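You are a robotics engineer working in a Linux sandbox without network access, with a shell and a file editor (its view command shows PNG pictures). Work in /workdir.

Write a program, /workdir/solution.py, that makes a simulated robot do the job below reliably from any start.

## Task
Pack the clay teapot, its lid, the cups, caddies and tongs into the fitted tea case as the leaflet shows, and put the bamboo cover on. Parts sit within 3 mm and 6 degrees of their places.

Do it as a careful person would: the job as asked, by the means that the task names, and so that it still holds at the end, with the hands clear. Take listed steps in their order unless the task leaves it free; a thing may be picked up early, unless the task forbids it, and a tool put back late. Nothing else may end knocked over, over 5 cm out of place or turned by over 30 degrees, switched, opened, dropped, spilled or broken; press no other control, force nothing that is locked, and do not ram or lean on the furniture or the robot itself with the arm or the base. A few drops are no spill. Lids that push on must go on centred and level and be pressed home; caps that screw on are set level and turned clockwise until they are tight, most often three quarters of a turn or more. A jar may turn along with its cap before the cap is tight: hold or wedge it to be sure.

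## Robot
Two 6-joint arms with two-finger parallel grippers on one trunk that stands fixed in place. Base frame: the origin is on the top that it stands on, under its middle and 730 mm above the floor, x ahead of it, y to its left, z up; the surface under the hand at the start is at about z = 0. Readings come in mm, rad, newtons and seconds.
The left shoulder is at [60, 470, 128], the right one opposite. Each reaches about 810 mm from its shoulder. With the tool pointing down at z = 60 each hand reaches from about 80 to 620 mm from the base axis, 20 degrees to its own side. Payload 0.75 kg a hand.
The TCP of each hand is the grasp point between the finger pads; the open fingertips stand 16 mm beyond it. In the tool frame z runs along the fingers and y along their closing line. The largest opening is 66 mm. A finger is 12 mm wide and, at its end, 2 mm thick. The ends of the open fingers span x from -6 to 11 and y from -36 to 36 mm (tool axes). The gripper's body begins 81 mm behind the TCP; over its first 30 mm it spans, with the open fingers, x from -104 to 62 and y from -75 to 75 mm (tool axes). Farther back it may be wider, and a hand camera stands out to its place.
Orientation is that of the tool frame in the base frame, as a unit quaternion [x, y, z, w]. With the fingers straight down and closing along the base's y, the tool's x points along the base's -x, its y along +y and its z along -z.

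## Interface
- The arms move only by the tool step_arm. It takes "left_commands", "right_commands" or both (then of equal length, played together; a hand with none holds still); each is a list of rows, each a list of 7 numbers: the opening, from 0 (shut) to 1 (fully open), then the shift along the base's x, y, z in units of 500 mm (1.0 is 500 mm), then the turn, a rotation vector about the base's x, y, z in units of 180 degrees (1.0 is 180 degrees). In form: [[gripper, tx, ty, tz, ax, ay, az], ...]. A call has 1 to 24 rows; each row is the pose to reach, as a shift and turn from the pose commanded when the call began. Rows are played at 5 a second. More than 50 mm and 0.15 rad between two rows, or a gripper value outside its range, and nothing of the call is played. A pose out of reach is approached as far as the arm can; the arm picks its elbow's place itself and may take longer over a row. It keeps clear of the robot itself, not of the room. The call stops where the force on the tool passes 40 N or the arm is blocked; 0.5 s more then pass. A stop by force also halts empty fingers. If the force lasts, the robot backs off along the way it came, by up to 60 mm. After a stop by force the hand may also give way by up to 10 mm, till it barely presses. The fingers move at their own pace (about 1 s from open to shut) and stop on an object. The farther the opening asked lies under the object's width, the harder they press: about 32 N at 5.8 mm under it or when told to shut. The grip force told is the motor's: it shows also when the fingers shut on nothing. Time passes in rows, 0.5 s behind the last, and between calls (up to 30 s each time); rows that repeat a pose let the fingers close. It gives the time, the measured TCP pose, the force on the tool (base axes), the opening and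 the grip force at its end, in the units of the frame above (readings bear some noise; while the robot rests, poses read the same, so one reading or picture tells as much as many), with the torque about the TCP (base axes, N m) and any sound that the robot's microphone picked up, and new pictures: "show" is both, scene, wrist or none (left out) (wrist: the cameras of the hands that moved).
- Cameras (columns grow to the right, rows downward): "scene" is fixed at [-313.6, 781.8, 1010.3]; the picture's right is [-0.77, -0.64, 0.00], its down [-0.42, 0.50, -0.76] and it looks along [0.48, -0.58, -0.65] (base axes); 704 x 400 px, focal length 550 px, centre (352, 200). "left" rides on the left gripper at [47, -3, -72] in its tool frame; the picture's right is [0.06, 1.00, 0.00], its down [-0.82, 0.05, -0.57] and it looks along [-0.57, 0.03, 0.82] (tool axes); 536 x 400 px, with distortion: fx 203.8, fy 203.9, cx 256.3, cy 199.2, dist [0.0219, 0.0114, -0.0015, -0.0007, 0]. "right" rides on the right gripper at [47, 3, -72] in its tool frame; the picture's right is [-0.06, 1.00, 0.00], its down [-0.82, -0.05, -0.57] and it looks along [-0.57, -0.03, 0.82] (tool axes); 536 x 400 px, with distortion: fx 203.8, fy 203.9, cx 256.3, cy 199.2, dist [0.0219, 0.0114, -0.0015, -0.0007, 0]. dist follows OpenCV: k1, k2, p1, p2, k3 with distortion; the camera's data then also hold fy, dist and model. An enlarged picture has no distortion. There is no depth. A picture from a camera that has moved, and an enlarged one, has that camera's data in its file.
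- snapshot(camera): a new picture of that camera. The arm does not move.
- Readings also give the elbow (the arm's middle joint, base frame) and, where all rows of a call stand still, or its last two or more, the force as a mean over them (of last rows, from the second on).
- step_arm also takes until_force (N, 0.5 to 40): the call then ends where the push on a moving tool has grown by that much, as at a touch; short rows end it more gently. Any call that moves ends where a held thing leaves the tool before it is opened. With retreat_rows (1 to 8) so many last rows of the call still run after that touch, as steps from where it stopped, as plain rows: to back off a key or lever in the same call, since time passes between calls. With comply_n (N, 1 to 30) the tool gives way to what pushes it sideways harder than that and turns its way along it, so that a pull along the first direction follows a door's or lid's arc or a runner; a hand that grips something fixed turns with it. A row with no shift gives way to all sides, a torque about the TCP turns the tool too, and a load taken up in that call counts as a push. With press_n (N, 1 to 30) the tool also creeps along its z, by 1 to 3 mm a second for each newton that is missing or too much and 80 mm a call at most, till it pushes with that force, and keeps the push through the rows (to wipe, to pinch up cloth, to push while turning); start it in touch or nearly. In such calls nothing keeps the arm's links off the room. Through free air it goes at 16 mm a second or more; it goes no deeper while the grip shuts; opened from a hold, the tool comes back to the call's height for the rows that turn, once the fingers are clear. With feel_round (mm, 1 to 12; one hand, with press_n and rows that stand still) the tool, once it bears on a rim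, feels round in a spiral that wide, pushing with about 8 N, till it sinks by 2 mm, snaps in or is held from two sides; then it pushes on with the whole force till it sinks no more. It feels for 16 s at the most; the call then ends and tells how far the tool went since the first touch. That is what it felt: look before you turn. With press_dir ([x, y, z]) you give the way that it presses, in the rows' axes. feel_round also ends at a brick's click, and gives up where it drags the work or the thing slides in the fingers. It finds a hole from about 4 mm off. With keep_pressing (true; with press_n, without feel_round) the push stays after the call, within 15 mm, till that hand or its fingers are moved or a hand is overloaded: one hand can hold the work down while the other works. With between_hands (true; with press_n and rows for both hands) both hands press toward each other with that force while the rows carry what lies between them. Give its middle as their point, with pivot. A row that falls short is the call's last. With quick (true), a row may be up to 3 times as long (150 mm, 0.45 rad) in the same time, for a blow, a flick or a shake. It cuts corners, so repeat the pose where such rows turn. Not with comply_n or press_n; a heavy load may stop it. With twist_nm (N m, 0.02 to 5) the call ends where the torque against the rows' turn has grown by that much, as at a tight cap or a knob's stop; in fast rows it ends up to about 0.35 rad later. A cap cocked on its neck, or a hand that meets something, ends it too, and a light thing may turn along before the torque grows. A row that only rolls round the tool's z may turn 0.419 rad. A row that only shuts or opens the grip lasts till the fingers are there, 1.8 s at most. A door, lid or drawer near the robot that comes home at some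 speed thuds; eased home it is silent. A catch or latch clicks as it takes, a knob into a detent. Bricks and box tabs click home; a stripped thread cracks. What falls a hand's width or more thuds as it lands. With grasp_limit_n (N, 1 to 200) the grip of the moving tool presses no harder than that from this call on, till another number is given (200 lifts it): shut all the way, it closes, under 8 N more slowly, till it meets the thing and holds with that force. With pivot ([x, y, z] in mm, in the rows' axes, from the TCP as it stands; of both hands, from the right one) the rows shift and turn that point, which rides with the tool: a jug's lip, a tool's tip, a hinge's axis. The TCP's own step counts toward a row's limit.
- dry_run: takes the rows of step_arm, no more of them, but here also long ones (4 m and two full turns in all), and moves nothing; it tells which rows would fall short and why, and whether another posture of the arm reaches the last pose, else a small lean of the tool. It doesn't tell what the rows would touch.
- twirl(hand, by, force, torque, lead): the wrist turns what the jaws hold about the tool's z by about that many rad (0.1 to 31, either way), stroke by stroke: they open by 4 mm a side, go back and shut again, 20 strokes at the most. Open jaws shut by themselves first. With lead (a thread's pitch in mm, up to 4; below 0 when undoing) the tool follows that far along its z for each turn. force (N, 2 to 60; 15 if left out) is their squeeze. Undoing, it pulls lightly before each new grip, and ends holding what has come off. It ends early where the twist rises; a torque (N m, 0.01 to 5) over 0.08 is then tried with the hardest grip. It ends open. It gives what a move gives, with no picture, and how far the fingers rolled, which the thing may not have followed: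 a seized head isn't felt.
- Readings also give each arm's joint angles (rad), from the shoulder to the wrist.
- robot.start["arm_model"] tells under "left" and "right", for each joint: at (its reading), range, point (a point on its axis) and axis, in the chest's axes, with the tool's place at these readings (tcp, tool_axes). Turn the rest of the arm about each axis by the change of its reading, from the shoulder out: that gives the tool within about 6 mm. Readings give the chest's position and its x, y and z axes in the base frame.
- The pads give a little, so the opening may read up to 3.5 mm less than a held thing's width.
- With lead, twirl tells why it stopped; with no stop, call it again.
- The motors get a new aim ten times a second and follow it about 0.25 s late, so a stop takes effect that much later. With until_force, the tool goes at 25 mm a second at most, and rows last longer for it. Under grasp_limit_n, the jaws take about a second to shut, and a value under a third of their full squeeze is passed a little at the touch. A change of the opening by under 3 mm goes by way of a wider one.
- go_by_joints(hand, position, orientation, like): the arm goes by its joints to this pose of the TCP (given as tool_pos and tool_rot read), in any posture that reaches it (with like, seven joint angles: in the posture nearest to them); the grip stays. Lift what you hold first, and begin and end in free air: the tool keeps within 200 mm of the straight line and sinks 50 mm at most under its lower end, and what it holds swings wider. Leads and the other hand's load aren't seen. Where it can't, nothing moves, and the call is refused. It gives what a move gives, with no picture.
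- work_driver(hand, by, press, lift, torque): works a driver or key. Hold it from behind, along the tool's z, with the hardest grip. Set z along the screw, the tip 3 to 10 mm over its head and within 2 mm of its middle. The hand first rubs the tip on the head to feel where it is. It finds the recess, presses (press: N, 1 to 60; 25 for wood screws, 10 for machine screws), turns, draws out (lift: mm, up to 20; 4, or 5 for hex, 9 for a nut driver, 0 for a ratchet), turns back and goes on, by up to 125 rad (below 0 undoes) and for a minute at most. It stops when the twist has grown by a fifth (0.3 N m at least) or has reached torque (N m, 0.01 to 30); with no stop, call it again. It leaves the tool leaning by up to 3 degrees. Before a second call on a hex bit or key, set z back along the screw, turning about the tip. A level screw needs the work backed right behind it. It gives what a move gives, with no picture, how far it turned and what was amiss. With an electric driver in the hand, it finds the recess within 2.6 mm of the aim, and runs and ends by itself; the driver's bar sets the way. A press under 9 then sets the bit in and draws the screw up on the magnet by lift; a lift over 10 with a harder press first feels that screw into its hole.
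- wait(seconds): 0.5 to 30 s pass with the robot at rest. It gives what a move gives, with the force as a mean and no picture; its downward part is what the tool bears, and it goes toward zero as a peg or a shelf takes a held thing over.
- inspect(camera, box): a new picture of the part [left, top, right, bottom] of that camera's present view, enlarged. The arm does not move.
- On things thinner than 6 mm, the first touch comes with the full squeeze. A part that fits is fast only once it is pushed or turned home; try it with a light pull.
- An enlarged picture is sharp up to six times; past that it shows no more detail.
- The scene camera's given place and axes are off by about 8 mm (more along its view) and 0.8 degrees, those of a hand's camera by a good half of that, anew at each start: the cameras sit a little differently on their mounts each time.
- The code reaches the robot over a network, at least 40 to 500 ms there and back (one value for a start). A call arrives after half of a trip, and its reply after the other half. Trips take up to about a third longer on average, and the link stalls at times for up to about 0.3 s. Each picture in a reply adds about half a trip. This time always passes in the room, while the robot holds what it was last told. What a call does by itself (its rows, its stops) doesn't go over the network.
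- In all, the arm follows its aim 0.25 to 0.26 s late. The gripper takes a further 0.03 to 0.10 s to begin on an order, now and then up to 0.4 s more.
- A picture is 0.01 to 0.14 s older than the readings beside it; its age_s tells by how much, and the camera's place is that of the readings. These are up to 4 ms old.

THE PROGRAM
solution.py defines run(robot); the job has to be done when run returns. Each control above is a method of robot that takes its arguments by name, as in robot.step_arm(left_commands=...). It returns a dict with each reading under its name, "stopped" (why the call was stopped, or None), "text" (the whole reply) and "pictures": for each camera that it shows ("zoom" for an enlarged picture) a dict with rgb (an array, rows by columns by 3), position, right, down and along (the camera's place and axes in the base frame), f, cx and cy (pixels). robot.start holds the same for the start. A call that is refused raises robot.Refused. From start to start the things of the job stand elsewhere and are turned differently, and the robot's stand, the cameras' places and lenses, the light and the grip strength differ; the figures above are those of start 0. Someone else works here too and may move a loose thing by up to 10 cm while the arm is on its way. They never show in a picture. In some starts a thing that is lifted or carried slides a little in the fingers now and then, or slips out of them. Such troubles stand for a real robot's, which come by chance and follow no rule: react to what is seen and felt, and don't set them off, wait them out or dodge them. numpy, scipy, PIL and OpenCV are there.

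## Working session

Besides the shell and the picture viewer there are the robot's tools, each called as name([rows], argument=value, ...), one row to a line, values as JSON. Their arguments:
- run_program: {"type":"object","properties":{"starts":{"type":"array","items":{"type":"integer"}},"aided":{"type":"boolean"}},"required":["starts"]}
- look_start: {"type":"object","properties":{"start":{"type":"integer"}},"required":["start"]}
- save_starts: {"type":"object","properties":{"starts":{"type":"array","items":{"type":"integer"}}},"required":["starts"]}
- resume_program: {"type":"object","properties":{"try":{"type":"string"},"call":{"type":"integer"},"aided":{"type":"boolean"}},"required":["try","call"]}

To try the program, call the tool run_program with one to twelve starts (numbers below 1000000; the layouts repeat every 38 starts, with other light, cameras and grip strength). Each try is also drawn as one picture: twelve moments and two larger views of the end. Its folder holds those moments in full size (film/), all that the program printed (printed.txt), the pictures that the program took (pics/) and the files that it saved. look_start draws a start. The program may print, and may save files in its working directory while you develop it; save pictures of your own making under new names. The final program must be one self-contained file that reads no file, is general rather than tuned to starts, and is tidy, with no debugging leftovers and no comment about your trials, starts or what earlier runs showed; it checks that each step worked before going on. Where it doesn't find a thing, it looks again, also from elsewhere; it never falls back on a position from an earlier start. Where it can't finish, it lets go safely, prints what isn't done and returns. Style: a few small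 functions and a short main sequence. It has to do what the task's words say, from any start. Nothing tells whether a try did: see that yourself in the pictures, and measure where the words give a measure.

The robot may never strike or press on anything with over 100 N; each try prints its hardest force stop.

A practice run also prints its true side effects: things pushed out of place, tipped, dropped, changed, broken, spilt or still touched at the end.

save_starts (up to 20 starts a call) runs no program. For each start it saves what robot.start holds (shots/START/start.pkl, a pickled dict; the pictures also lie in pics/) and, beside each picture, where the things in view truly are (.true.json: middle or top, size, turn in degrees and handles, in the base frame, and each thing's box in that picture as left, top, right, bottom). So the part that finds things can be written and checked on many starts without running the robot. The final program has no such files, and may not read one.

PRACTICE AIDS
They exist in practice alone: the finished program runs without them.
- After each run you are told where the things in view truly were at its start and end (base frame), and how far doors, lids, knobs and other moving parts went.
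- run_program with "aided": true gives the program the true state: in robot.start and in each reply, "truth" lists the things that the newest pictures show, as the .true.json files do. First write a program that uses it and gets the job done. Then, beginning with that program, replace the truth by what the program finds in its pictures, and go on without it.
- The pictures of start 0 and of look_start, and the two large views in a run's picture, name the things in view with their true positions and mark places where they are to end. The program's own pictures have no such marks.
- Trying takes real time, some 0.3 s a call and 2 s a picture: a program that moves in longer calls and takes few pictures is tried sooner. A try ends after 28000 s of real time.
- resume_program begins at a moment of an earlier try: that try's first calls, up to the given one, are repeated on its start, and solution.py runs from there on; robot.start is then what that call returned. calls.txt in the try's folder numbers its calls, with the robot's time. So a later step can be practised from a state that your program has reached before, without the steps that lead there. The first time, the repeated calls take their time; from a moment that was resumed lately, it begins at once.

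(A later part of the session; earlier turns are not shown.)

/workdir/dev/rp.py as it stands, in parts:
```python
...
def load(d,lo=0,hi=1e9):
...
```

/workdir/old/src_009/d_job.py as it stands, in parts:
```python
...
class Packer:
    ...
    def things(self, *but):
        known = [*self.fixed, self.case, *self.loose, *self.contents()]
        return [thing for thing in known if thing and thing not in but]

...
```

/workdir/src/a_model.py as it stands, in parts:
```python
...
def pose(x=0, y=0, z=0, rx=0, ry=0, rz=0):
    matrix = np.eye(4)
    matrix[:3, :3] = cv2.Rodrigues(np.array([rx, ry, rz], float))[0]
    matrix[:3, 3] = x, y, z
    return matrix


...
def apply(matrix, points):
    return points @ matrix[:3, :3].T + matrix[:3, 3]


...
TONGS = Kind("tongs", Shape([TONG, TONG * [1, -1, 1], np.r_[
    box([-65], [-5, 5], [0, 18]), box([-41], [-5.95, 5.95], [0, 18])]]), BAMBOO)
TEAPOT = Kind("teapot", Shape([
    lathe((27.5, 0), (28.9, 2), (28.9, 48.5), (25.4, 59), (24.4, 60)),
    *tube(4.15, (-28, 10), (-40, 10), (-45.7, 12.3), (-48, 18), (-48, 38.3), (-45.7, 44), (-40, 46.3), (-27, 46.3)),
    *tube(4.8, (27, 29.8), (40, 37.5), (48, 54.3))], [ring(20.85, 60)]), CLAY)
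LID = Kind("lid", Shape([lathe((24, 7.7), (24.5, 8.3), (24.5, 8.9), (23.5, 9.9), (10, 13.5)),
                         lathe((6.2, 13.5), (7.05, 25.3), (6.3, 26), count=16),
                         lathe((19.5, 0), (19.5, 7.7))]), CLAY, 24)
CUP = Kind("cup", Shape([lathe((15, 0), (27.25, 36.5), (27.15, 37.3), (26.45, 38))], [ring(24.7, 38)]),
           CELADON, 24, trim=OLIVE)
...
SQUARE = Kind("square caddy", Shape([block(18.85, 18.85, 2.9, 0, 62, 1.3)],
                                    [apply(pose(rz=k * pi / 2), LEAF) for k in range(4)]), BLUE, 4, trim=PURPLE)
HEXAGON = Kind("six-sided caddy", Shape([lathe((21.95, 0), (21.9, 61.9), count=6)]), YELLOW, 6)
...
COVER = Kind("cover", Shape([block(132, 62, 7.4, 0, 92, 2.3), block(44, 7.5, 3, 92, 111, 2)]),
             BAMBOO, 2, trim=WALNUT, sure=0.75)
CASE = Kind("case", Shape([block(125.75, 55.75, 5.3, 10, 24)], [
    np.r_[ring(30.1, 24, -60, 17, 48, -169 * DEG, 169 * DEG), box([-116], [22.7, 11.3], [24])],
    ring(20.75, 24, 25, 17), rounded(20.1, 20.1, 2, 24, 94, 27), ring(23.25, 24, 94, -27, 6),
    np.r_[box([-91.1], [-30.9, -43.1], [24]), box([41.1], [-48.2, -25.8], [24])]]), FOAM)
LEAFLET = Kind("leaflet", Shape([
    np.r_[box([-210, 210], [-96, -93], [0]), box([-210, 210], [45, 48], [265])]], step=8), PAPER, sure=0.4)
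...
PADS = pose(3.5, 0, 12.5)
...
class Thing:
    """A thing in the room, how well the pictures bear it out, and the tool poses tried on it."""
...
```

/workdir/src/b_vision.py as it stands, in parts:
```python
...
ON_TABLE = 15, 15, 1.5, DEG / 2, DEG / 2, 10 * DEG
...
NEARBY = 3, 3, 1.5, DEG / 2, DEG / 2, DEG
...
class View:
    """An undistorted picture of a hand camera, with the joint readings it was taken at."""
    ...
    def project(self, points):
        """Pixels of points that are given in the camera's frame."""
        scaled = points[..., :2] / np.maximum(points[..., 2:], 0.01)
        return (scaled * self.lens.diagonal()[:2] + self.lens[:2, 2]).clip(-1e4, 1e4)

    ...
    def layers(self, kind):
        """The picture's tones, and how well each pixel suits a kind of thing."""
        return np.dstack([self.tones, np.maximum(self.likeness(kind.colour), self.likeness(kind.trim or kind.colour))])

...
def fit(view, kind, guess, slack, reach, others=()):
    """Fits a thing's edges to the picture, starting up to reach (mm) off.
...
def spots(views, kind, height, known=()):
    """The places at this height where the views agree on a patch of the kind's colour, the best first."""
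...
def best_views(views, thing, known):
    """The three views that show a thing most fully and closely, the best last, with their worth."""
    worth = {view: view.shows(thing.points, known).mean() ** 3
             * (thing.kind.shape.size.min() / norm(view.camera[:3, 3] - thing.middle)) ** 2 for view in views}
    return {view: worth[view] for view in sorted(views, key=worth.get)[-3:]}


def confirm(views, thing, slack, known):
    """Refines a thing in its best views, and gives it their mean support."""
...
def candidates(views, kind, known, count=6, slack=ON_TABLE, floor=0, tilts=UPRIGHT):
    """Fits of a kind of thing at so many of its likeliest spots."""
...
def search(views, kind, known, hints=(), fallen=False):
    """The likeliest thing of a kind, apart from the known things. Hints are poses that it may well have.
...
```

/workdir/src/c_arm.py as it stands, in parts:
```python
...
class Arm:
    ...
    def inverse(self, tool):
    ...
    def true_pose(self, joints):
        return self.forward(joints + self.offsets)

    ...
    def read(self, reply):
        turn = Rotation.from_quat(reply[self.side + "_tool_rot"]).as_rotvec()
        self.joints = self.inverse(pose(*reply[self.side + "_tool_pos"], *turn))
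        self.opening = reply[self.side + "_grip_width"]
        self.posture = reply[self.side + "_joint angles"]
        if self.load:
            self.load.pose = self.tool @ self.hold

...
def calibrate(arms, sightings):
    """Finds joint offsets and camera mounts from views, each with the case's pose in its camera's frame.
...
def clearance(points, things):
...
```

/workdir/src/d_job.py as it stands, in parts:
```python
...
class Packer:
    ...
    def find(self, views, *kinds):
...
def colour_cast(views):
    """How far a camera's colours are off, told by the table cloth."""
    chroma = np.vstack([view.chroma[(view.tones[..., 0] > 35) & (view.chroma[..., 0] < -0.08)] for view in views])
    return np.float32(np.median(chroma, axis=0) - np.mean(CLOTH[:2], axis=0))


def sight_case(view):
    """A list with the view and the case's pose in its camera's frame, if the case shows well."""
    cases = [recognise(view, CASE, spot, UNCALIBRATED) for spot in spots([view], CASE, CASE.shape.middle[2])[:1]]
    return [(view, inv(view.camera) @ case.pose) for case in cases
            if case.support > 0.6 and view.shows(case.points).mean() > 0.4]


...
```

View /workdir/dev/a.png

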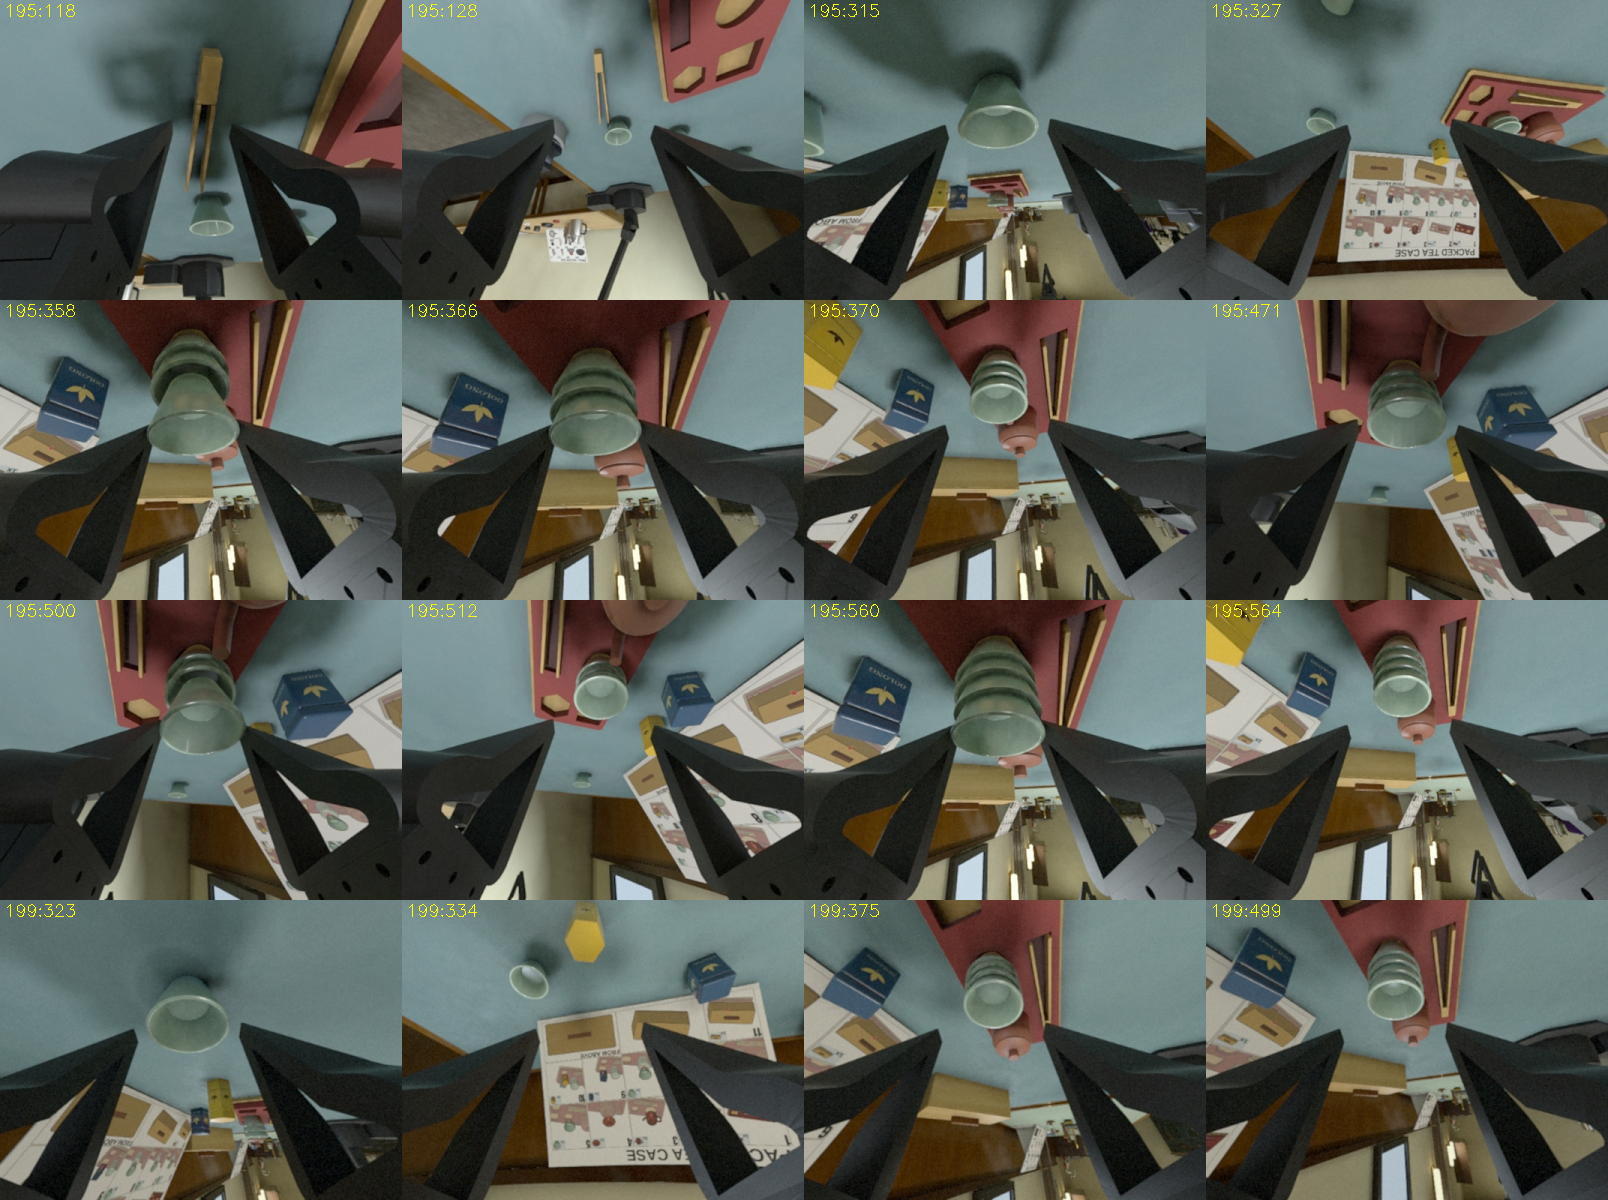

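View /workdir/dev/b.png

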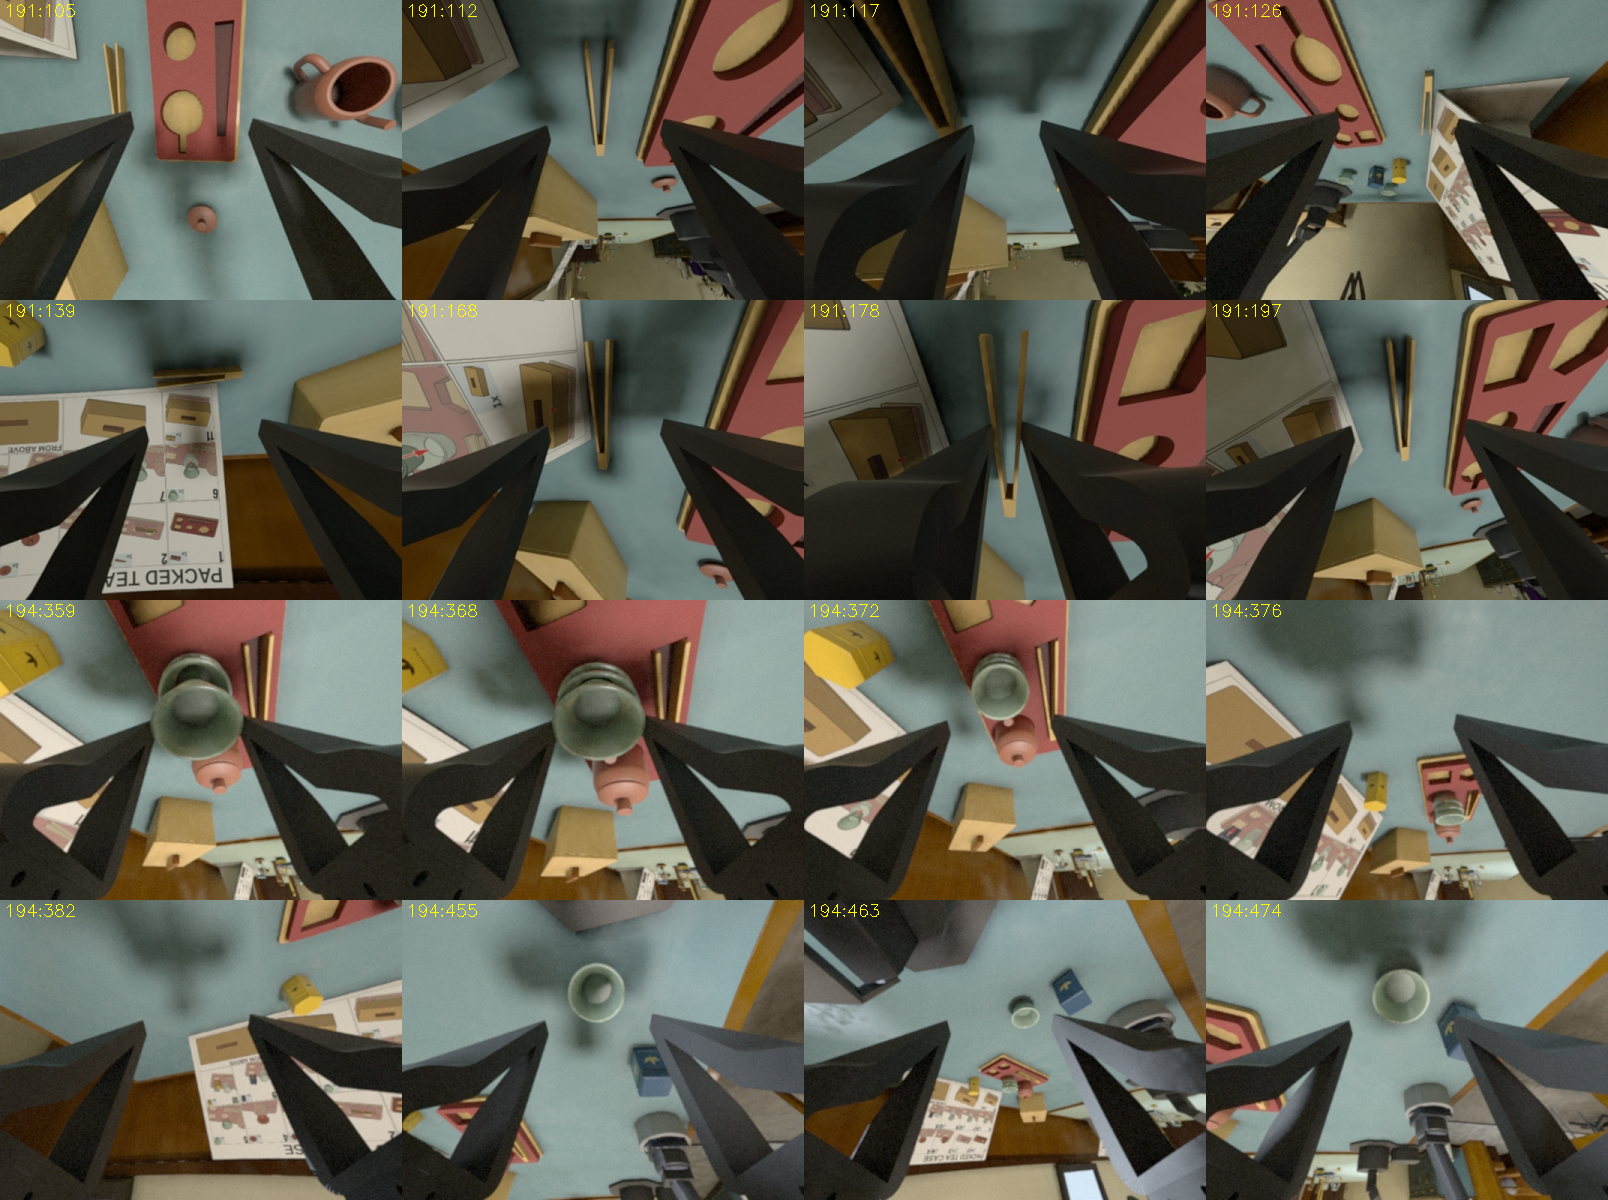

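```bash
cd /workdir && cat dev/replay.py; sed -n 1,181p src/z_debug.py; cat runs/021_start194/pics/376_right.json; cat runs/021_start194/pics/342_right.json
```

```text
from rp import *
import os
d=os.path.abspath('../runs/'+sys.argv[1]);r=Replay(d);os.makedirs('/tmp/rp'+sys.argv[1],exist_ok=True);os.chdir('/tmp/rp'+sys.argv[1]);S.print=lambda *a:0;S.run(r)
print(sys.argv[1],r.i,len(r.C),*[n[:130] if 'CRASH' not in n else n[-60:] for n in NOTES if 'glide' not in n][-3:],sep='\n  ')


# ---------------------------------------------------------------- development only
import pickle, time, traceback
np.set_printoptions(precision=2, suppress=True, linewidth=250)
NAMES = {'bamboo tongs': TONGS, 'clay teapot': TEAPOT, 'clay lid': LID, 'celadon cup': CUP, 'square caddy': SQUARE,
         'six-sided caddy': HEXAGON, 'bamboo cover': COVER, 'fitted tea case': CASE, 'leaflet': LEAFLET}
CALLS, NOTES, LAST = [], [], {}


def note(*a):
    NOTES.append("%d " % len(CALLS) + " ".join("%.2f" % x if isinstance(x, (float, np.floating)) else str(x) for x in a))


def dev(a, b):
    c = coords(inv(a) @ b)
    return "(%.1f %.1f %.1f | %.1f %.1f %.1f)" % (*c[:3], *c[3:] / DEG)


def truth(kind):
    out = []
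    for t in LAST.get('truth') or []:
        if NAMES.get(t['name']) is kind:
            out.append(Thing(kind, pose(*t['centre'][:2], t['foot_top_z'][0], rz=t['yaw'] * DEG), t.get('tilt', 0)))
            out[-1].centre = np.array(t['centre'], float)
    return out


def true_miss(thing, seat):
    try:
        t = min(truth(thing.kind), key=lambda t: apart(t.pose, thing.pose)[0])
        c = apply(inv(truth(CASE)[0].pose @ seat), t.centre) - thing.kind.shape.middle
        return "TRUE(%.1f %.1f %.1f tilt %s)" % (*c, t.support)
    except Exception:
        return ""


def force(arm):
    return LAST[arm.side + "_ft_force"]


class Spy:
    def __init__(self, robot):
        self.r, self.start, self.Refused = robot, robot.start, robot.Refused
        LAST.update(robot.start)

    def __getattr__(self, name):
        def call(**kw):
            try:
                reply = getattr(self.r, name)(**kw)
            except self.Refused as e:
                CALLS.append((name, kw, str(e)))
                note("REFUSED", name, e)
                raise
            CALLS.append((name, kw, reply))
            LAST.update({k: v for k, v in reply.items() if k != 'truth' or reply.get('pictures')})
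            if reply.get("stopped") or any(w in reply.get("text", "") for w in ("short", "sound", "thud", "clear")):
                note("REPLY", name, reply.get("stopped"), [l for l in reply["text"].split("\n") if not l.startswith(("left_", "right_", "chest", "time", "truth"))][:3])
            return reply
        return call


plain_run, FITS, STATE = run, [], {}


def wrap(owner, name, before=None, after=None):
    plain = owner[name] if isinstance(owner, dict) else getattr(owner, name)

    def wrapped(*a, **k):
        if before:
            before(*a, **k)
        result = plain(*a, **k)
        if after:
            try:
                after(result, *a, **k)
            except Exception:
                note("debug failed", name, traceback.format_exc()[-200:])
        return result
    owner.update({name: wrapped}) if isinstance(owner, dict) else setattr(owner, name, wrapped)


def callers():
    return [f.name for f in traceback.extract_stack()[-14:-3] if f.name != "wrapped"]


def after_measure(result, view, thing, slack, others=()):
    by, p = callers(), STATE["p"]
    FITS.append(dict(i=getattr(view, 'i', 0), kind=thing.kind.name, guess=thing.pose, slack=slack, others=[(t.kind.name, t.pose) for t in others],
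                     pose=result.pose, support=result.support, offsets=view.arm.offsets, mount=view.arm.mount, tint=view.arm.tint, by=by,
                     seat=STATE.get("seat"), case=p.case.pose))
    more = []
    if thing.kind is not CASE and ("insert" in by or "check" in by):
        more = "miss", dev(p.case.pose @ STATE["seat"], result.pose), true_miss(result, STATE["seat"])
    note("CHECK" if "check" in by and more else " see", thing.kind.name, result.support, dev(thing.pose, result.pose), *more)


def after_search(result, views, kind, known, *a, **k):
    true = sorted((t for t in truth(kind) if all(o.kind is not kind or norm(o.middle - t.middle) > 15 for o in known)), key=lambda t: norm(t.middle - result.middle))
    note("FOUND", kind.name, result.support, result.middle.round(), "tilt", int(np.arccos(min(1, result.pose[2, 2])) / DEG), *(("TRUE", true[0].centre, true[0].support) if true else ()))
    if true and HELP and (norm(true[0].middle - result.middle) > 15 + 20 * (kind in (LEAFLET, COVER)) or result.support < 0.41):
        note("HELPED", kind.name, true[0].middle, "tilt", true[0].support)
        if true[0].support < 10:
            result.pose, result.support = true[0].pose, 1


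HELP = False
import builtins
print = lambda *a, **k: None if a and ('In place' in str(a[0]) or 'sabotage' in str(a[0])) else builtins.print(*a, **k)
G = globals()
wrap(Packer, "__init__", lambda p, r: STATE.update(p=p))
wrap(Packer, "insert", lambda p, arm, seat, *a: STATE.update(seat=seat))
wrap(Packer, "check", lambda p, view, thing, seat, *a: STATE.update(seat=seat))
wrap(Arm, "look", after=lambda view, arm: setattr(view, "i", len(CALLS)))
wrap(Arm, "glide", after=lambda r, arm, goal, *a, **k: note("  glide", callers()[-1], goal[2, 3], dev(goal, arm.tool), force(arm)))
wrap(Arm, "set_fingers", after=lambda r, arm, opening, **k: opening or note("  shut", arm.opening))
wrap(Trouble, "__init__", lambda e, text: note("TROUBLE", text, callers()[-4:]))
def sabotage(p, arm, seat, depth, play):
    rng = STATE.setdefault("rng", np.random.default_rng(int(abs(arm.joints[0]) * 1e6)))
    if not DROP or arm.load in STATE.setdefault("dropped", []) or rng.random() > DROP * (0.3 if arm.load.kind is CUP else 1.2):
        return
    STATE["dropped"].append(arm.load)
    goal = pose(z=GRIPS[arm.load.kind].rise) @ p.case.pose @ seat @ inv(arm.hold)
    path = route(arm, goal, p.others(arm.load))
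    k = int(rng.integers(1, len(path)))
    load, arm.load = arm.load, None
    plain, n = arm.rows, [0]
    def rows(commands):
        r = plain(commands)
        for row in r[arm.side + "_commands"]:
            n[0] += 1
            if n[0] > k:
                row[0] = min(1, (GRIPS[load.kind].width + 8) / 66)
        return r
    arm.rows = rows
    note("SABOTAGE", load.kind.name, k, len(path))
    try:
        arm.follow(path[:k + 4], learn=False)
    finally:
        del arm.rows
        load.pose, load.lost = arm.tool @ arm.hold, True
    raise Trouble("sabotage")


DROP = 0
wrap(Packer, "insert", sabotage)
wrap(G, "uprightness", after=lambda r, *a: note("  upright", r))
wrap(Packer, "set_down", lambda p, arm, place: note("SETDOWN", arm.side, place[:3, 3].round(), "tilt", np.arccos(place[2, 2].clip(-1, 1)) / DEG, "tool", np.arccos(-arm.tool[2, 2]) / DEG))
plain_pack = Packer.pack


def lenient_pack(p, kind, seat, depth):
    try:
        plain_pack(p, kind, seat, depth)
    except Trouble:
        print("GAVE UP", kind.name)
        if not DROP:
            raise
        p.things = [t for t in p.things if not t.lost]


Packer.pack = lenient_pack
wrap(G, "measure", after=after_measure)
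wrap(G, "search", after=after_search)
wrap(G, "confirm", after=lambda r, views, thing, *a: "check" in callers() and note("SECOND", thing.kind.name, thing.support, "->", r.support, len(views), dev(thing.pose, r.pose)))
wrap(G, "calibrate", after=lambda r, arms, s: (NOTES and "misses" in NOTES[-1] and len(CALLS) > int(NOTES[-1].split()[0]) and NOTES.pop(), note("misses", r[1].round(1), coords(r[0])[[0, 1, 5]])))
wrap(G, "plan", after=lambda r, arms, thing, target, *a: (r or "stage" not in callers()) and note("PLAN", thing.kind.name, *(
    (r[0].side, "lean", np.arcsin(r[1][2, 0]) / DEG, r[0].inverse(thing.pose @ r[1]), r[0].inverse(target @ r[2] @ r[1])) if r else ())))


def run(robot):
    t0, c0 = time.time(), time.process_time()
    try:
        plain_run(Spy(robot))
    except Exception:
        note("CRASH", traceback.format_exc())
        print(traceback.format_exc()[-400:])
    print(len(CALLS), "calls", round(time.time() - t0), "s", round(time.process_time() - c0), "cpu", sum("TROUBLE" in n for n in NOTES), "troubles")
    open("notes.txt", "w").write("\n".join(NOTES) + "\n")
    if not getattr(robot, "replay", False) is True:
        pickle.dump((robot.start, CALLS), open("log.pkl", "wb"))
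    pickle.dump(FITS, open("fits.pkl", "wb"))
{"position": [367.5, -367.1, 176.2], "right": [-0.9598, 0.2726, -0.0676], "down": [0.1432, 0.6821, 0.7171], "along": [0.2416, 0.6785, -0.6938], "f": 203.8, "cx": 256.3, "cy": 199.2, "fy": 203.9, "dist": [0.0219, 0.0114, -0.0015, -0.0007, 0], "model": "radial", "age_s": 0.032}{"position": [362.4, -358.0, 177.0], "right": [-0.9123, 0.4047, -0.0632], "down": [0.2358, 0.6452, 0.7267], "along": [0.3349, 0.648, -0.684], "f": 203.8, "cx": 256.3, "cy": 199.2, "fy": 203.9, "dist": [0.0219, 0.0114, -0.0015, -0.0007, 0], "model": "radial", "age_s": 0.055}
```

save_starts(starts=[194])

```text
shots/194: start.pkl, pics/000_scene.true.json, pics/000_right.true.json, pics/000_left.true.json
```

```bash
cd /workdir/dev && cat rp.py; echo ------; cat t39.py; echo ------; cat t41.py; echo -----; cat ed.py; cat build.sh
```

```text
import sys,pickle,time,glob;sys.path[:0]=['/workdir','/workdir/dev']
from solution import *
import solution as S
from vis import grid
class R: pass
def load(d,lo=0,hi=1e9):
    r=R();r.start,C=pickle.load(open(d+'/log.pkl','rb'));p=Packer(r);A={a.side:a for a in p.arms};V=[]
    for i,(name,kw,rep) in enumerate(C):
        if isinstance(rep,str):continue
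        if 'left_tool_pos' in rep:
            for a in p.arms:a.read(rep)
        if name=='snapshot' and lo<=i+1<=hi:
            v=View(A[kw['camera']],rep['pictures'][kw['camera']]);v.i=i+1;v.truth=rep.get('truth');V.append(v)
    return p,V,C
def tr(src,kind):
    LAST['truth']=src;return truth(kind)
def rgb(v):
    m,a,b=cv2.split(v.tones);g=m-(a+b)/6;return np.dstack([g+b/2,g,g+a/2])
def draw(v,things=(),k=1,others=(),gain=0,text=''):
    im=cv2.convertScaleAbs(cv2.resize(rgb(v)*(.6+.4*v.clear[...,None]),None,fx=k,fy=k,interpolation=cv2.INTER_CUBIC),alpha=1.4)
    pt=lambda p:tuple(((p+.5)*k*16-8).astype(int))
    for t in things:
        P,uv,n=v.outline(t.kind.shape,t.pose);s=v.shows(apply(t.pose,P),others);uv,n=uv[s],n[s]
        if not s.any():continue
        off,w=find_edges(v,np.dstack([v.tones,v.likeness(t.kind.colour)]),uv,n,1.5)
        for p,m,o,w in zip(uv,n,off,w):
            cv2.circle(im,pt(p),8,(0,255,0) if w>.5 and abs(o)<1 else (255,0,255),-1,cv2.LINE_AA,4)
            if w>0 and gain:cv2.line(im,pt(p),pt(p+m*o*gain),(255,255,0),1,cv2.LINE_AA,4)
    cv2.putText(im,'%s %s %s'%(getattr(v,'i',''),' '.join('%.2f'%t.support for t in things),text),(4,16),0,.5,(0,255,255),1)
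    return im
class Replay:
    replay=True
    class Refused(Exception):pass
    def __init__(s,d):s.start,s.C=pickle.load(open(d+'/log.pkl','rb'));s.i=0
    def __getattr__(s,name):
        def call(**kw):
            n,k,r=s.C[s.i];s.i+=1;assert n==name,(s.i,n,name)
            if isinstance(r,str):raise s.Refused(r)
            return r
        return call
KINDS={k.name:k for k in [*NAMES.values(),GRIPPER,STAND.kind]}
def fits(d,pick=lambda f:True):
    "yields (record, view) with the calibration of that moment"
    r=R();r.start,C=pickle.load(open(d+'/log.pkl','rb'));last=None
    for f in pickle.load(open(d+'/fits.pkl','rb')):
        if not pick(f):continue
        if last is None or last.i!=f['i']:
            name,kw,rep=C[f['i']-1];a=Arm(r,kw['camera']);a.offsets,a.mount,a.tint=f['offsets'],f['mount'],f['tint']
            rd=[c[2] for c in C[:f['i']] if 'left_tool_pos' in c[2]][-1];a.read(rd)
            last=View(a,list(rep['pictures'].values())[0]);last.i=f['i'];last.truth=rep.get('truth');last.pic=list(rep['pictures'].values())[0];last.rd=rd
        f['K']=KINDS[f['kind']];f['O']=[Thing(KINDS[n],p) for n,p in f['others'] if n in KINDS];f['T']=Thing(f['K'],f['pose'],f['support']);f['G']=Thing(f['K'],f['guess'])
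        yield f,last
if __name__=='__main__':
    import os
    d=os.path.abspath(sys.argv[1]);r=Replay(d);os.chdir(d);S.run(r)
------
import sys,re,glob,numpy as np
for d in sorted(sum([glob.glob('/workdir/runs/%s_*'%a) for a in sys.argv[1:]],[])):
    row=[]
    for l in open(d+'/notes.txt'):
        if ' PLAN' in l:break
        m=re.match(r'(\d+) FOUND ([a-z -]+) ([\d.]+) \[(.*?)\] tilt \d+( TRUE \[(.*?)\])?',l)
        if m:
            e=np.linalg.norm(np.array(m[4].split(),float)-np.array(m[6].split(),float)) if m[5] else 0
            row.append('%s%d%s'%(m[2][:2],100*float(m[3]),'/E%d'%e if e>(45 if m[2]=='leaflet' else 25) else ''))
    print(d[-3:],*row)
------
import sys,re,glob,collections,numpy as np
np.set_printoptions(precision=1,suppress=True,linewidth=200)
S=collections.defaultdict(list)
pat=re.compile(r'(\d+) +(see|CHECK) (.*?) ([\d.]+) \(.*miss \((.*)\) TRUE\((\S+) (\S+) (\S+) tilt (\S+)\)')
for d in sorted(sum([glob.glob('/workdir/runs/%s_*'%a) for a in sys.argv[1:]],[])):
    h=[]
    for l in open(d+'/notes.txt'):
        m=pat.match(l)
        if not m:continue
        h.append(np.r_[np.array(m[5].replace('|','').split(),float),np.array(m.groups()[5:],float)])
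        if m[2]=='CHECK':S[m[3]].append((d[-12:],m[1],h[-3],h[-2],h[-1]))
for k,v in S.items():
    good=[x for x in v if abs(x[4][8])<1.6 and x[4][9]%180<3]
    print(k,len(v),len(good))
    for j,n in((3,'pre'),(4,'chk')):
        a=np.array([x[j] for x in good]);r={'tongs':65,'cover':132,'teapot':29,'lid':24,'cup':27}.get(k,20)
        t=np.hypot(a[:,3]*(.15 if k=='tongs' else .47 if k=='cover' else 1),a[:,4]);top=a[:,2]+r*np.radians(t)
        print('  ',n,'z',np.percentile(a[:,2],[0,50,95,100]),'tilt',np.percentile(t,[50,95,100]),'top',np.percentile(top,[50,95,100]),'meas',a[:,:2].mean(0),'true',a[:,6:8].mean(0),'sd',a[:,:2].std(0))
    for x in v:
        if not any(x is g for g in good):print('   BAD',x[0],x[1],x[3][:6],x[4])
-----
A,B,C,D,Z=['/workdir/src/'+n for n in('a_model.py','b_vision.py','c_arm.py','d_job.py','z_debug.py')]
def sub(f,a,b):
    s=open(f).read();assert s.count(a)==1,(f,a,s.count(a));open(f,'w').write(s.replace(a,b))
def between(f,a,b,new):
    s=open(f).read();i=s.index(a);j=s.index(b,i+1) if b else len(s);open(f,'w').write(s[:i]+new+s[j:])
#!/bin/sh
cd /workdir && cat src/a_model.py src/b_vision.py src/c_arm.py src/d_job.py src/z_debug.py > solution.py && python3 -c "import solution"
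```

```bash
cd /workdir/dev && cat > pv.py <<'EOF'
"views of an unaided run, rebuilt from its pictures"
import sys,pickle,glob,json,types
S=types.ModuleType('S');sys.modules['S']=S
exec(''.join(open('/workdir/src/'+n).read() for n in('a_model.py','b_vision.py','c_arm.py','d_job.py')),S.__dict__)
from S import *
class R: pass
def rebuild(run,start,count=26):
    r=R();r.start=pickle.load(open('/workdir/shots/%d/start.pkl'%start,'rb'));p=Packer(r);A={a.side:a for a in p.arms};V=[]
    for f in sorted(glob.glob('/workdir/runs/%s_start%d/pics/*.png'%(run,start)))[3:3+count]:
        pic=json.load(open(f[:-3]+'json'));pic['rgb']=cv2.imread(f)[...,::-1];a=A[f.split('_')[-1][:-4]]
        axes=Rotation.from_matrix(np.c_[pic['right'],pic['down'],pic['along']])
        a.joints=a.inverse(pose(*pic['position'],*axes.as_rotvec())@inv(a.given_mount));v=View(a,pic);v.i=f.split('/')[-1][:3];V.append(v)
    return p,V
def setup(p,V):
    for a in p.arms:a.tint=colour_cast([v for v in V[:12] if v.arm is a])
    s=[x for v in V[:12] for x in sight_case(v)];p.case=Thing(CASE,calibrate(p.arms,s)[0]);p.find(V[:12],LEAFLET,COVER)
    for v in V[12:]:s+=sight_case(v);p.case.pose=calibrate(p.arms,s)[0]
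    p.case.pose=calibrate(p.arms,list(compress(s,calibrate(p.arms,s)[1]<12)))[0]
def rgb(v):
    m,a,b=cv2.split(v.tones);g=m-(a+b)/6;return np.dstack([g+b/2,g,g+a/2])
EOF
cat > t62.py <<'EOF'
from pv import *
np.set_printoptions(precision=2,suppress=True,linewidth=200)
p,V=rebuild('021',194);setup(p,V)
Packer.relocate=lambda s,t,*h:print('RELOCATE',t.kind.name)
p.find(V,LEAFLET, COVER, TEAPOT, LID, CUP, CUP, CUP, CUP, HEXAGON, SQUARE, TONGS)
for t in p.things:print(t.kind.name,t.middle,round(t.support,2))
known=p.things[:9]
print(spots(V,CUP,19,known)[:12])
for t in candidates(V,CUP,known):print(t.middle,round(t.support,2),round(clearance(t.points,known),1))
t=confirm(V,Thing(CUP,pose(88,-317)),ON_TABLE,known);print('true',t.middle,t.support,{v.i:w for v,w in best_views(V,t,known).items()})
cv2.imwrite('a.png',np.hstack([cv2.convertScaleAbs(rgb(v),alpha=1.4) for v in best_views(V,t,known)]))
EOF
OMP_NUM_THREADS=1 python t62.py
```

```text
RELOCATE cup
stand [  5.61   0.   225.  ] 0.0
case [347.96 -39.05  17.  ] 0.0
leaflet [ 617.81 -171.51  133.87] 0.91
cover [581.49 275.2   56.14] 0.92
teapot [176.02 223.08  28.81] 0.71
lid [360.29 208.52  12.5 ] 0.85
cup [152.21 -67.63  18.45] 0.69
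cup [ 150.1  -154.48   18.69] 0.65
cup [ 380.93 -306.68   18.72] 0.51
cup [  78.32 -316.61   19.19] 0.46
six-sided caddy [ 484.33 -144.73   29.1 ] 0.96
square caddy [  23.16 -202.29   30.08] 0.58
tongs [ 492.02 -303.69    8.1 ] 0.55
[[  76. -336.   19.]
 [ -24. -460.   19.]
 [ -48. -496.   19.]
 [ -44.  -48.   19.]
 [ -56.  492.   19.]
 [ 692.  272.   19.]
 [ 532.  -64.   19.]
 [ 388. -332.   19.]
 [ 568. -392.   19.]
 [ 520. -264.   19.]
 [ 124.  440.   19.]
 [ 132. -492.   19.]]
[  78.33 -316.62   19.07] 0.45 19.0
[  78.32 -316.61   19.19] 0.46 19.3
[  78.34 -316.55   18.87] 0.45 19.0
[ -45.75 -446.99   19.02] 0.1 -8.2
[ -43.94 -501.35   19.84] 0.09 -7.9
[ -24.53 -543.69   19.  ] 0.0 -8.2
[ -69.29 -490.56   19.07] 0.12 2.4
[-95.82 -42.91  19.08] 0.03 25
[-39.43 -33.56  18.94] 0.05 -17.4
[-25.21 470.14  19.  ] 0.04 -8.2
[-38.   520.78  19.  ] 0.01 -8.2
[-55.43 450.75  19.24] 0.1 -7.9
[672.41 251.    19.12] 0.12 -6.0
true [  78.34 -316.57   19.03] 0.45902715866181387 {'039': np.float64(0.008130667990451017), '046': np.float64(0.01002068739143239), '049': np.float64(0.011366850424784969)}
```

```bash
cd /workdir/dev && cat > t63.py <<'EOF'
from pv import *
np.set_printoptions(precision=2,suppress=True,linewidth=200)
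p,W=rebuild('021',194,41);V=W[:26];setup(p,V)
Packer.relocate=lambda s,t,*h:print('RELOCATE',t.kind.name)
p.find(V,LEAFLET, COVER, TEAPOT, LID, CUP, CUP, CUP, CUP)
thing=p.things[-1];known=p.things[:-1];print([a.tint for a in p.arms])
close=W[26:29]
f=search(close,CUP,known,(thing.pose,),True);print('close',f.middle,f.support,f.pose[2,2])
print([ (v.i,round(fit(v,CUP,f.pose,NEARBY,5,known).support,2)) for v in close])
g=search(W[29:]+close,CUP,known,(thing.pose,),True);print('all',g.middle,g.support,g.pose[2,2],clearance(g.points,known))
ims=[]
for v in close+[W[8],W[10],W[11]]:
    c=v.project(apply(inv(v.camera),f.middle)).astype(int);sl=np.s_[max(c[1]-50,0):max(c[1]-50,0)+100,max(c[0]-50,0):max(c[0]-50,0)+100]
    a=cv2.convertScaleAbs(rgb(v),alpha=1.4)[sl];b=cv2.cvtColor(np.uint8(255*v.layers(CUP)[...,3]),8)[sl]
    ims.append(cv2.resize(np.vstack([a,b]),(250,500),interpolation=cv2.INTER_CUBIC))
    print(v.i,'cup',np.percentile((v.chroma[c[1]-8:c[1]+8,c[0]-12:c[0]+12]-v.arm.tint).reshape(-1,2),[10,50,90],axis=0).T.ravel(),'cloth',np.median((v.chroma[sl]-v.arm.tint).reshape(-1,2),axis=0))
cv2.imwrite('a.png',np.hstack(ims))
EOF
OMP_NUM_THREADS=1 python t63.py; OMP_NUM_THREADS=1 python t39.py 016 017 018 019 020 | awk '{printf "%s ", $1; for(i=2;i<=NF;i++) if ($i ~ /^cu/) printf "%s ", $i; printf " | "; if (NR%4==0) print ""}'
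```

```text
RELOCATE cup
[array([ 0.05, -0.03], dtype=float32), array([ 0.05, -0.03], dtype=float32)]
close [ 380.87 -301.18   43.  ] 0.3485264837762477 -0.9999999187761782
[('113', np.float64(0.24)), ('117', np.float64(0.26)), ('120', np.float64(0.57))]
all [  78.28 -316.61   19.  ] 0.524211436375052 0.9999975378169891 19.357816409779957
113 cup [-0.2  -0.19 -0.16 -0.24 -0.22 -0.19] cloth [-0.23 -0.06]
117 cup [-0.22 -0.19 -0.16 -0.22 -0.2  -0.16] cloth [-0.21 -0.02]
120 cup [-0.16 -0.06 -0.04 -0.18 -0.09  0.  ] cloth [-0.19 -0.04]
039 cup [-0.19 -0.18 -0.16 -0.22 -0.19 -0.11] cloth [-0.23 -0.04]
046 cup [-0.11 -0.02  0.02 -0.26 -0.19 -0.1 ] cloth [-0.12 -0.12]
049 cup [-0.19 -0.17 -0.16 -0.2  -0.18 -0.14] cloth [-0.23 -0.02]
123 cu81 cu80 cu60 cu59  | 125 cu87 cu78 cu77 cu67  | 126 cu85 cu83 cu76 cu71  | 127 cu69 cu68 cu67 cu66  | 
128 cu83 cu68 cu39 cu62 cu28 cu49 cu49 cu41 cu28 cu35 cu34 cu36/E142 cu28 cu82 cu56 cu36 cu44 cu44 cu49 cu36 cu47 cu47 cu44 cu27 cu37/E397 cu31 cu23/E824 cu27 cu83 cu72 cu31 cu40 cu43/E25 cu41 cu40 cu43 cu28 cu53  | 130 cu77 cu76 cu74 cu65  | 132 cu75 cu73 cu73 cu65  | 133 cu87 cu78 cu76 cu70  | 
135 cu89 cu81 cu80 cu67  | 137 cu84 cu77 cu75 cu68  | 138 cu76 cu70 cu63 cu56  | 139 cu64 cu63 cu59 cu57  | 
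140 cu81 cu74 cu72 cu62  | 141 cu67 cu65 cu63 cu57  | 142 cu61 cu59 cu59 cu56  | 143 cu75 cu69 cu68 cu63  | 
144 cu77 cu77 cu75 cu67  | 145 cu83 cu72 cu70 cu68  | 146 cu69 cu69 cu66 cu65  | 147 cu81 cu79 cu75 cu73  | 
148 cu84 cu80 cu79 cu66  | 149 cu84 cu72 cu70 cu66  | 150 cu73 cu66 cu65 cu65  | 151 cu77 cu69 cu68 cu66  | 
152 cu74 cu73 cu72 cu69  | 153 cu74 cu73 cu72 cu71  | 154 cu65 cu63 cu60 cu52  | 155 cu89 cu82 cu73 cu70  | 
156 cu67 cu67 cu66 cu57  | 157 cu65 cu60 cu56 cu48 cu71  | 158 cu72 cu64 cu63 cu19/E45 cu78  | 159 cu70 cu67 cu67 cu62  | 
160 cu85 cu75 cu64 cu54  | 161 cu89 cu82 cu68 cu67  | 162 cu73 cu69 cu69 cu66  | 163 cu87 cu68 cu67 cu66  | 
164 cu80 cu70 cu63 cu61  | 165 cu72 cu71 cu63 cu61  | 166 cu79 cu73 cu71 cu67  | 167 cu78 cu75 cu69 cu67  | 
168 cu80 cu69 cu67 cu62  | 169 cu79 cu74 cu71 cu70  | 170 cu82 cu79 cu74 cu64  | 171 cu88 cu76 cu74 cu70  | 
172 cu89 cu85 cu82 cu69  | 173 cu69 cu68 cu67 cu64  | 174 cu69 cu67 cu65 cu64  | 175 cu87 cu70 cu68 cu64  | 
176 cu72 cu69 cu62 cu59  | 177 cu78 cu74 cu74 cu67  | 178 cu83 cu74 cu70 cu59  | 179 cu79 cu77 cu74 cu72  | 
181 cu82 cu78 cu69 cu64  | 182 cu84 cu80 cu76 cu65  | 183 cu91 cu83 cu76 cu73  | 184 cu71 cu69 cu69 cu68  | 
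185 cu71 cu68 cu67 cu65  | 187 cu90 cu88 cu72 cu72  | 
```

View /workdir/dev/a.png

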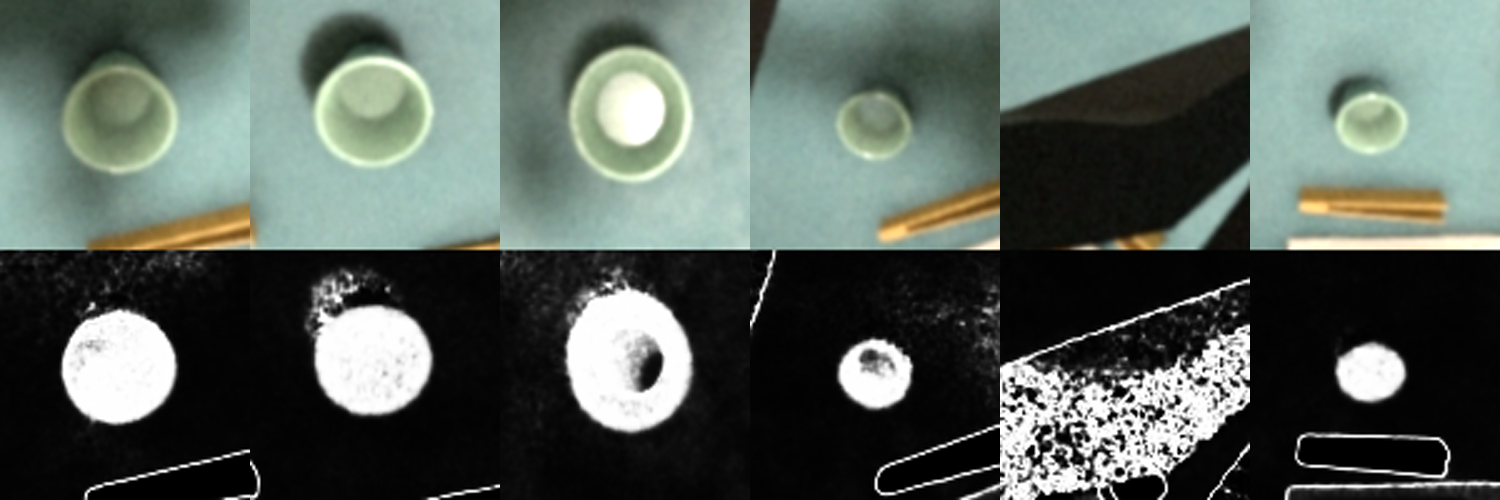

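```bash
cd /workdir/dev && cat > t64.py <<'EOF'
from pv import *
np.set_printoptions(precision=2,suppress=True,linewidth=200)
p,W=rebuild('021',194,130);V=W[:26];setup(p,V)
Packer.relocate=lambda s,t,*h:print('RELOCATE',t.kind.name)
p.find(V,LEAFLET, COVER, TEAPOT, LID, CUP, CUP, CUP)
for v in W:
    tool=v.arm.true_pose(v.joints)
    if v.i in('113','117','120','382','385','388','463','466','469'):print(v.i,'aim',[ (tool@pose(37-0.14*d,0,d))[:3,3] for d in(198,218)])
    if v.i in('342','345','347','376','455','457','474','476','478'):print(v.i,'pads',[(tool@pose(z=d)@PADS)[:3,3] for d in (65,40,10)])
thing=p.things[-1];known=p.things[:-1];print(thing.middle,thing.support)
close=W[26:29]
f=search(close,CUP,known,(thing.pose,),True);print('close',f.middle,f.support,f.pose[2,2])
print([ (v.i,round(fit(v,CUP,f.pose,NEARBY,5,known).support,2)) for v in close])
g=search(W[29:41]+close,CUP,known,(thing.pose,),True);print('all',g.middle,g.support,g.pose[2,2],clearance(g.points,known))
for t in candidates(V,CUP,known+[g],3):print(t.middle,round(t.support,2),round(clearance(t.points,known+[g]),1),t.stands)
EOF
OMP_NUM_THREADS=1 python t64.py
```

```text
113 aim [array([ 370.66, -298.27,   18.74]), array([ 379.82, -301.03,    0.96])]
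117 aim [array([ 379.44, -312.34,   17.98]), array([ 382.31, -303.3 ,    0.15])]
120 aim [array([ 382.55, -305.17,   19.4 ]), array([ 381.2 , -302.68,   -0.6 ])]
342 pads [array([ 385.6 , -303.64,   39.13]), array([ 383.8 , -307.64,   63.74]), array([ 381.64, -312.45,   93.27])]
345 pads [array([ 388.9 , -299.59,   11.12]), array([ 386.99, -303.61,   35.72]), array([ 384.69, -308.45,   65.23])]
347 pads [array([ 386.24, -295.72,  -18.5 ]), array([ 384.47, -299.82,    6.09]), array([ 382.35, -304.73,   35.61])]
376 pads [array([ 381.44, -309.27,   37.91]), array([ 380.22, -313.43,   62.53]), array([ 378.75, -318.43,   92.07])]
382 aim [array([ 371.85, -303.72,   18.67]), array([ 380.86, -306.68,    0.84])]
385 aim [array([ 380.21, -316.41,   20.87]), array([ 383.19, -307.4 ,    3.05])]
388 aim [array([ 382.82, -310.  ,   19.69]), array([ 381.44, -307.47,   -0.3 ])]
455 pads [array([  79.89, -315.87,   35.21]), array([  79.8 , -316.02,   60.21]), array([  79.7 , -316.2 ,   90.21])]
457 pads [array([  80.4 , -316.81,    9.41]), array([  80.37, -316.9 ,   34.41]), array([  80.34, -317.01,   64.41])]
463 aim [array([  71.19, -324.13,   16.58]), array([  78.61, -318.27,   -1.27])]
466 aim [array([  90.3 , -325.93,   19.17]), array([  84.62, -318.43,    1.3 ])]
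469 aim [array([  81.92, -314.93,   18.26]), array([  79.14, -314.65,   -1.74])]
474 pads [array([ 109.35, -231.74,   32.39]), array([ 110.65, -235.86,   57.01]), array([ 112.21, -240.8 ,   86.56])]
476 pads [array([ 108.75, -226.27,    7.95]), array([ 110.  , -230.34,   32.58]), array([ 111.5 , -235.22,   62.15])]
478 pads [array([ 106.11, -221.19,  -19.64]), array([ 107.46, -225.25,    4.99]), array([ 109.07, -230.11,   34.55])]
[ 380.93 -306.68   18.72] 0.5110882267484509
close [ 380.77 -304.16   18.87] 0.6775901686289189 0.9999998999970487
[('113', np.float64(0.65)), ('117', np.float64(0.63)), ('120', np.float64(0.77))]
all [ 380.77 -304.16   18.87] 0.6775901686289189 0.9999998999970487 25
[  78.33 -316.62   19.07] 0.45 19.0 True
[  78.32 -316.61   19.19] 0.46 19.3 True
[  78.34 -316.55   18.87] 0.45 19.0 True
[ -45.75 -446.99   19.02] 0.1 -8.2 True
[ 380.87 -304.48   19.  ] 0.0 -0.3 True
[ 381.83 -307.21   18.97] 0.1 -3.1 True
[ 381.98 -306.93   19.1 ] 0.29 -2.9 True
```

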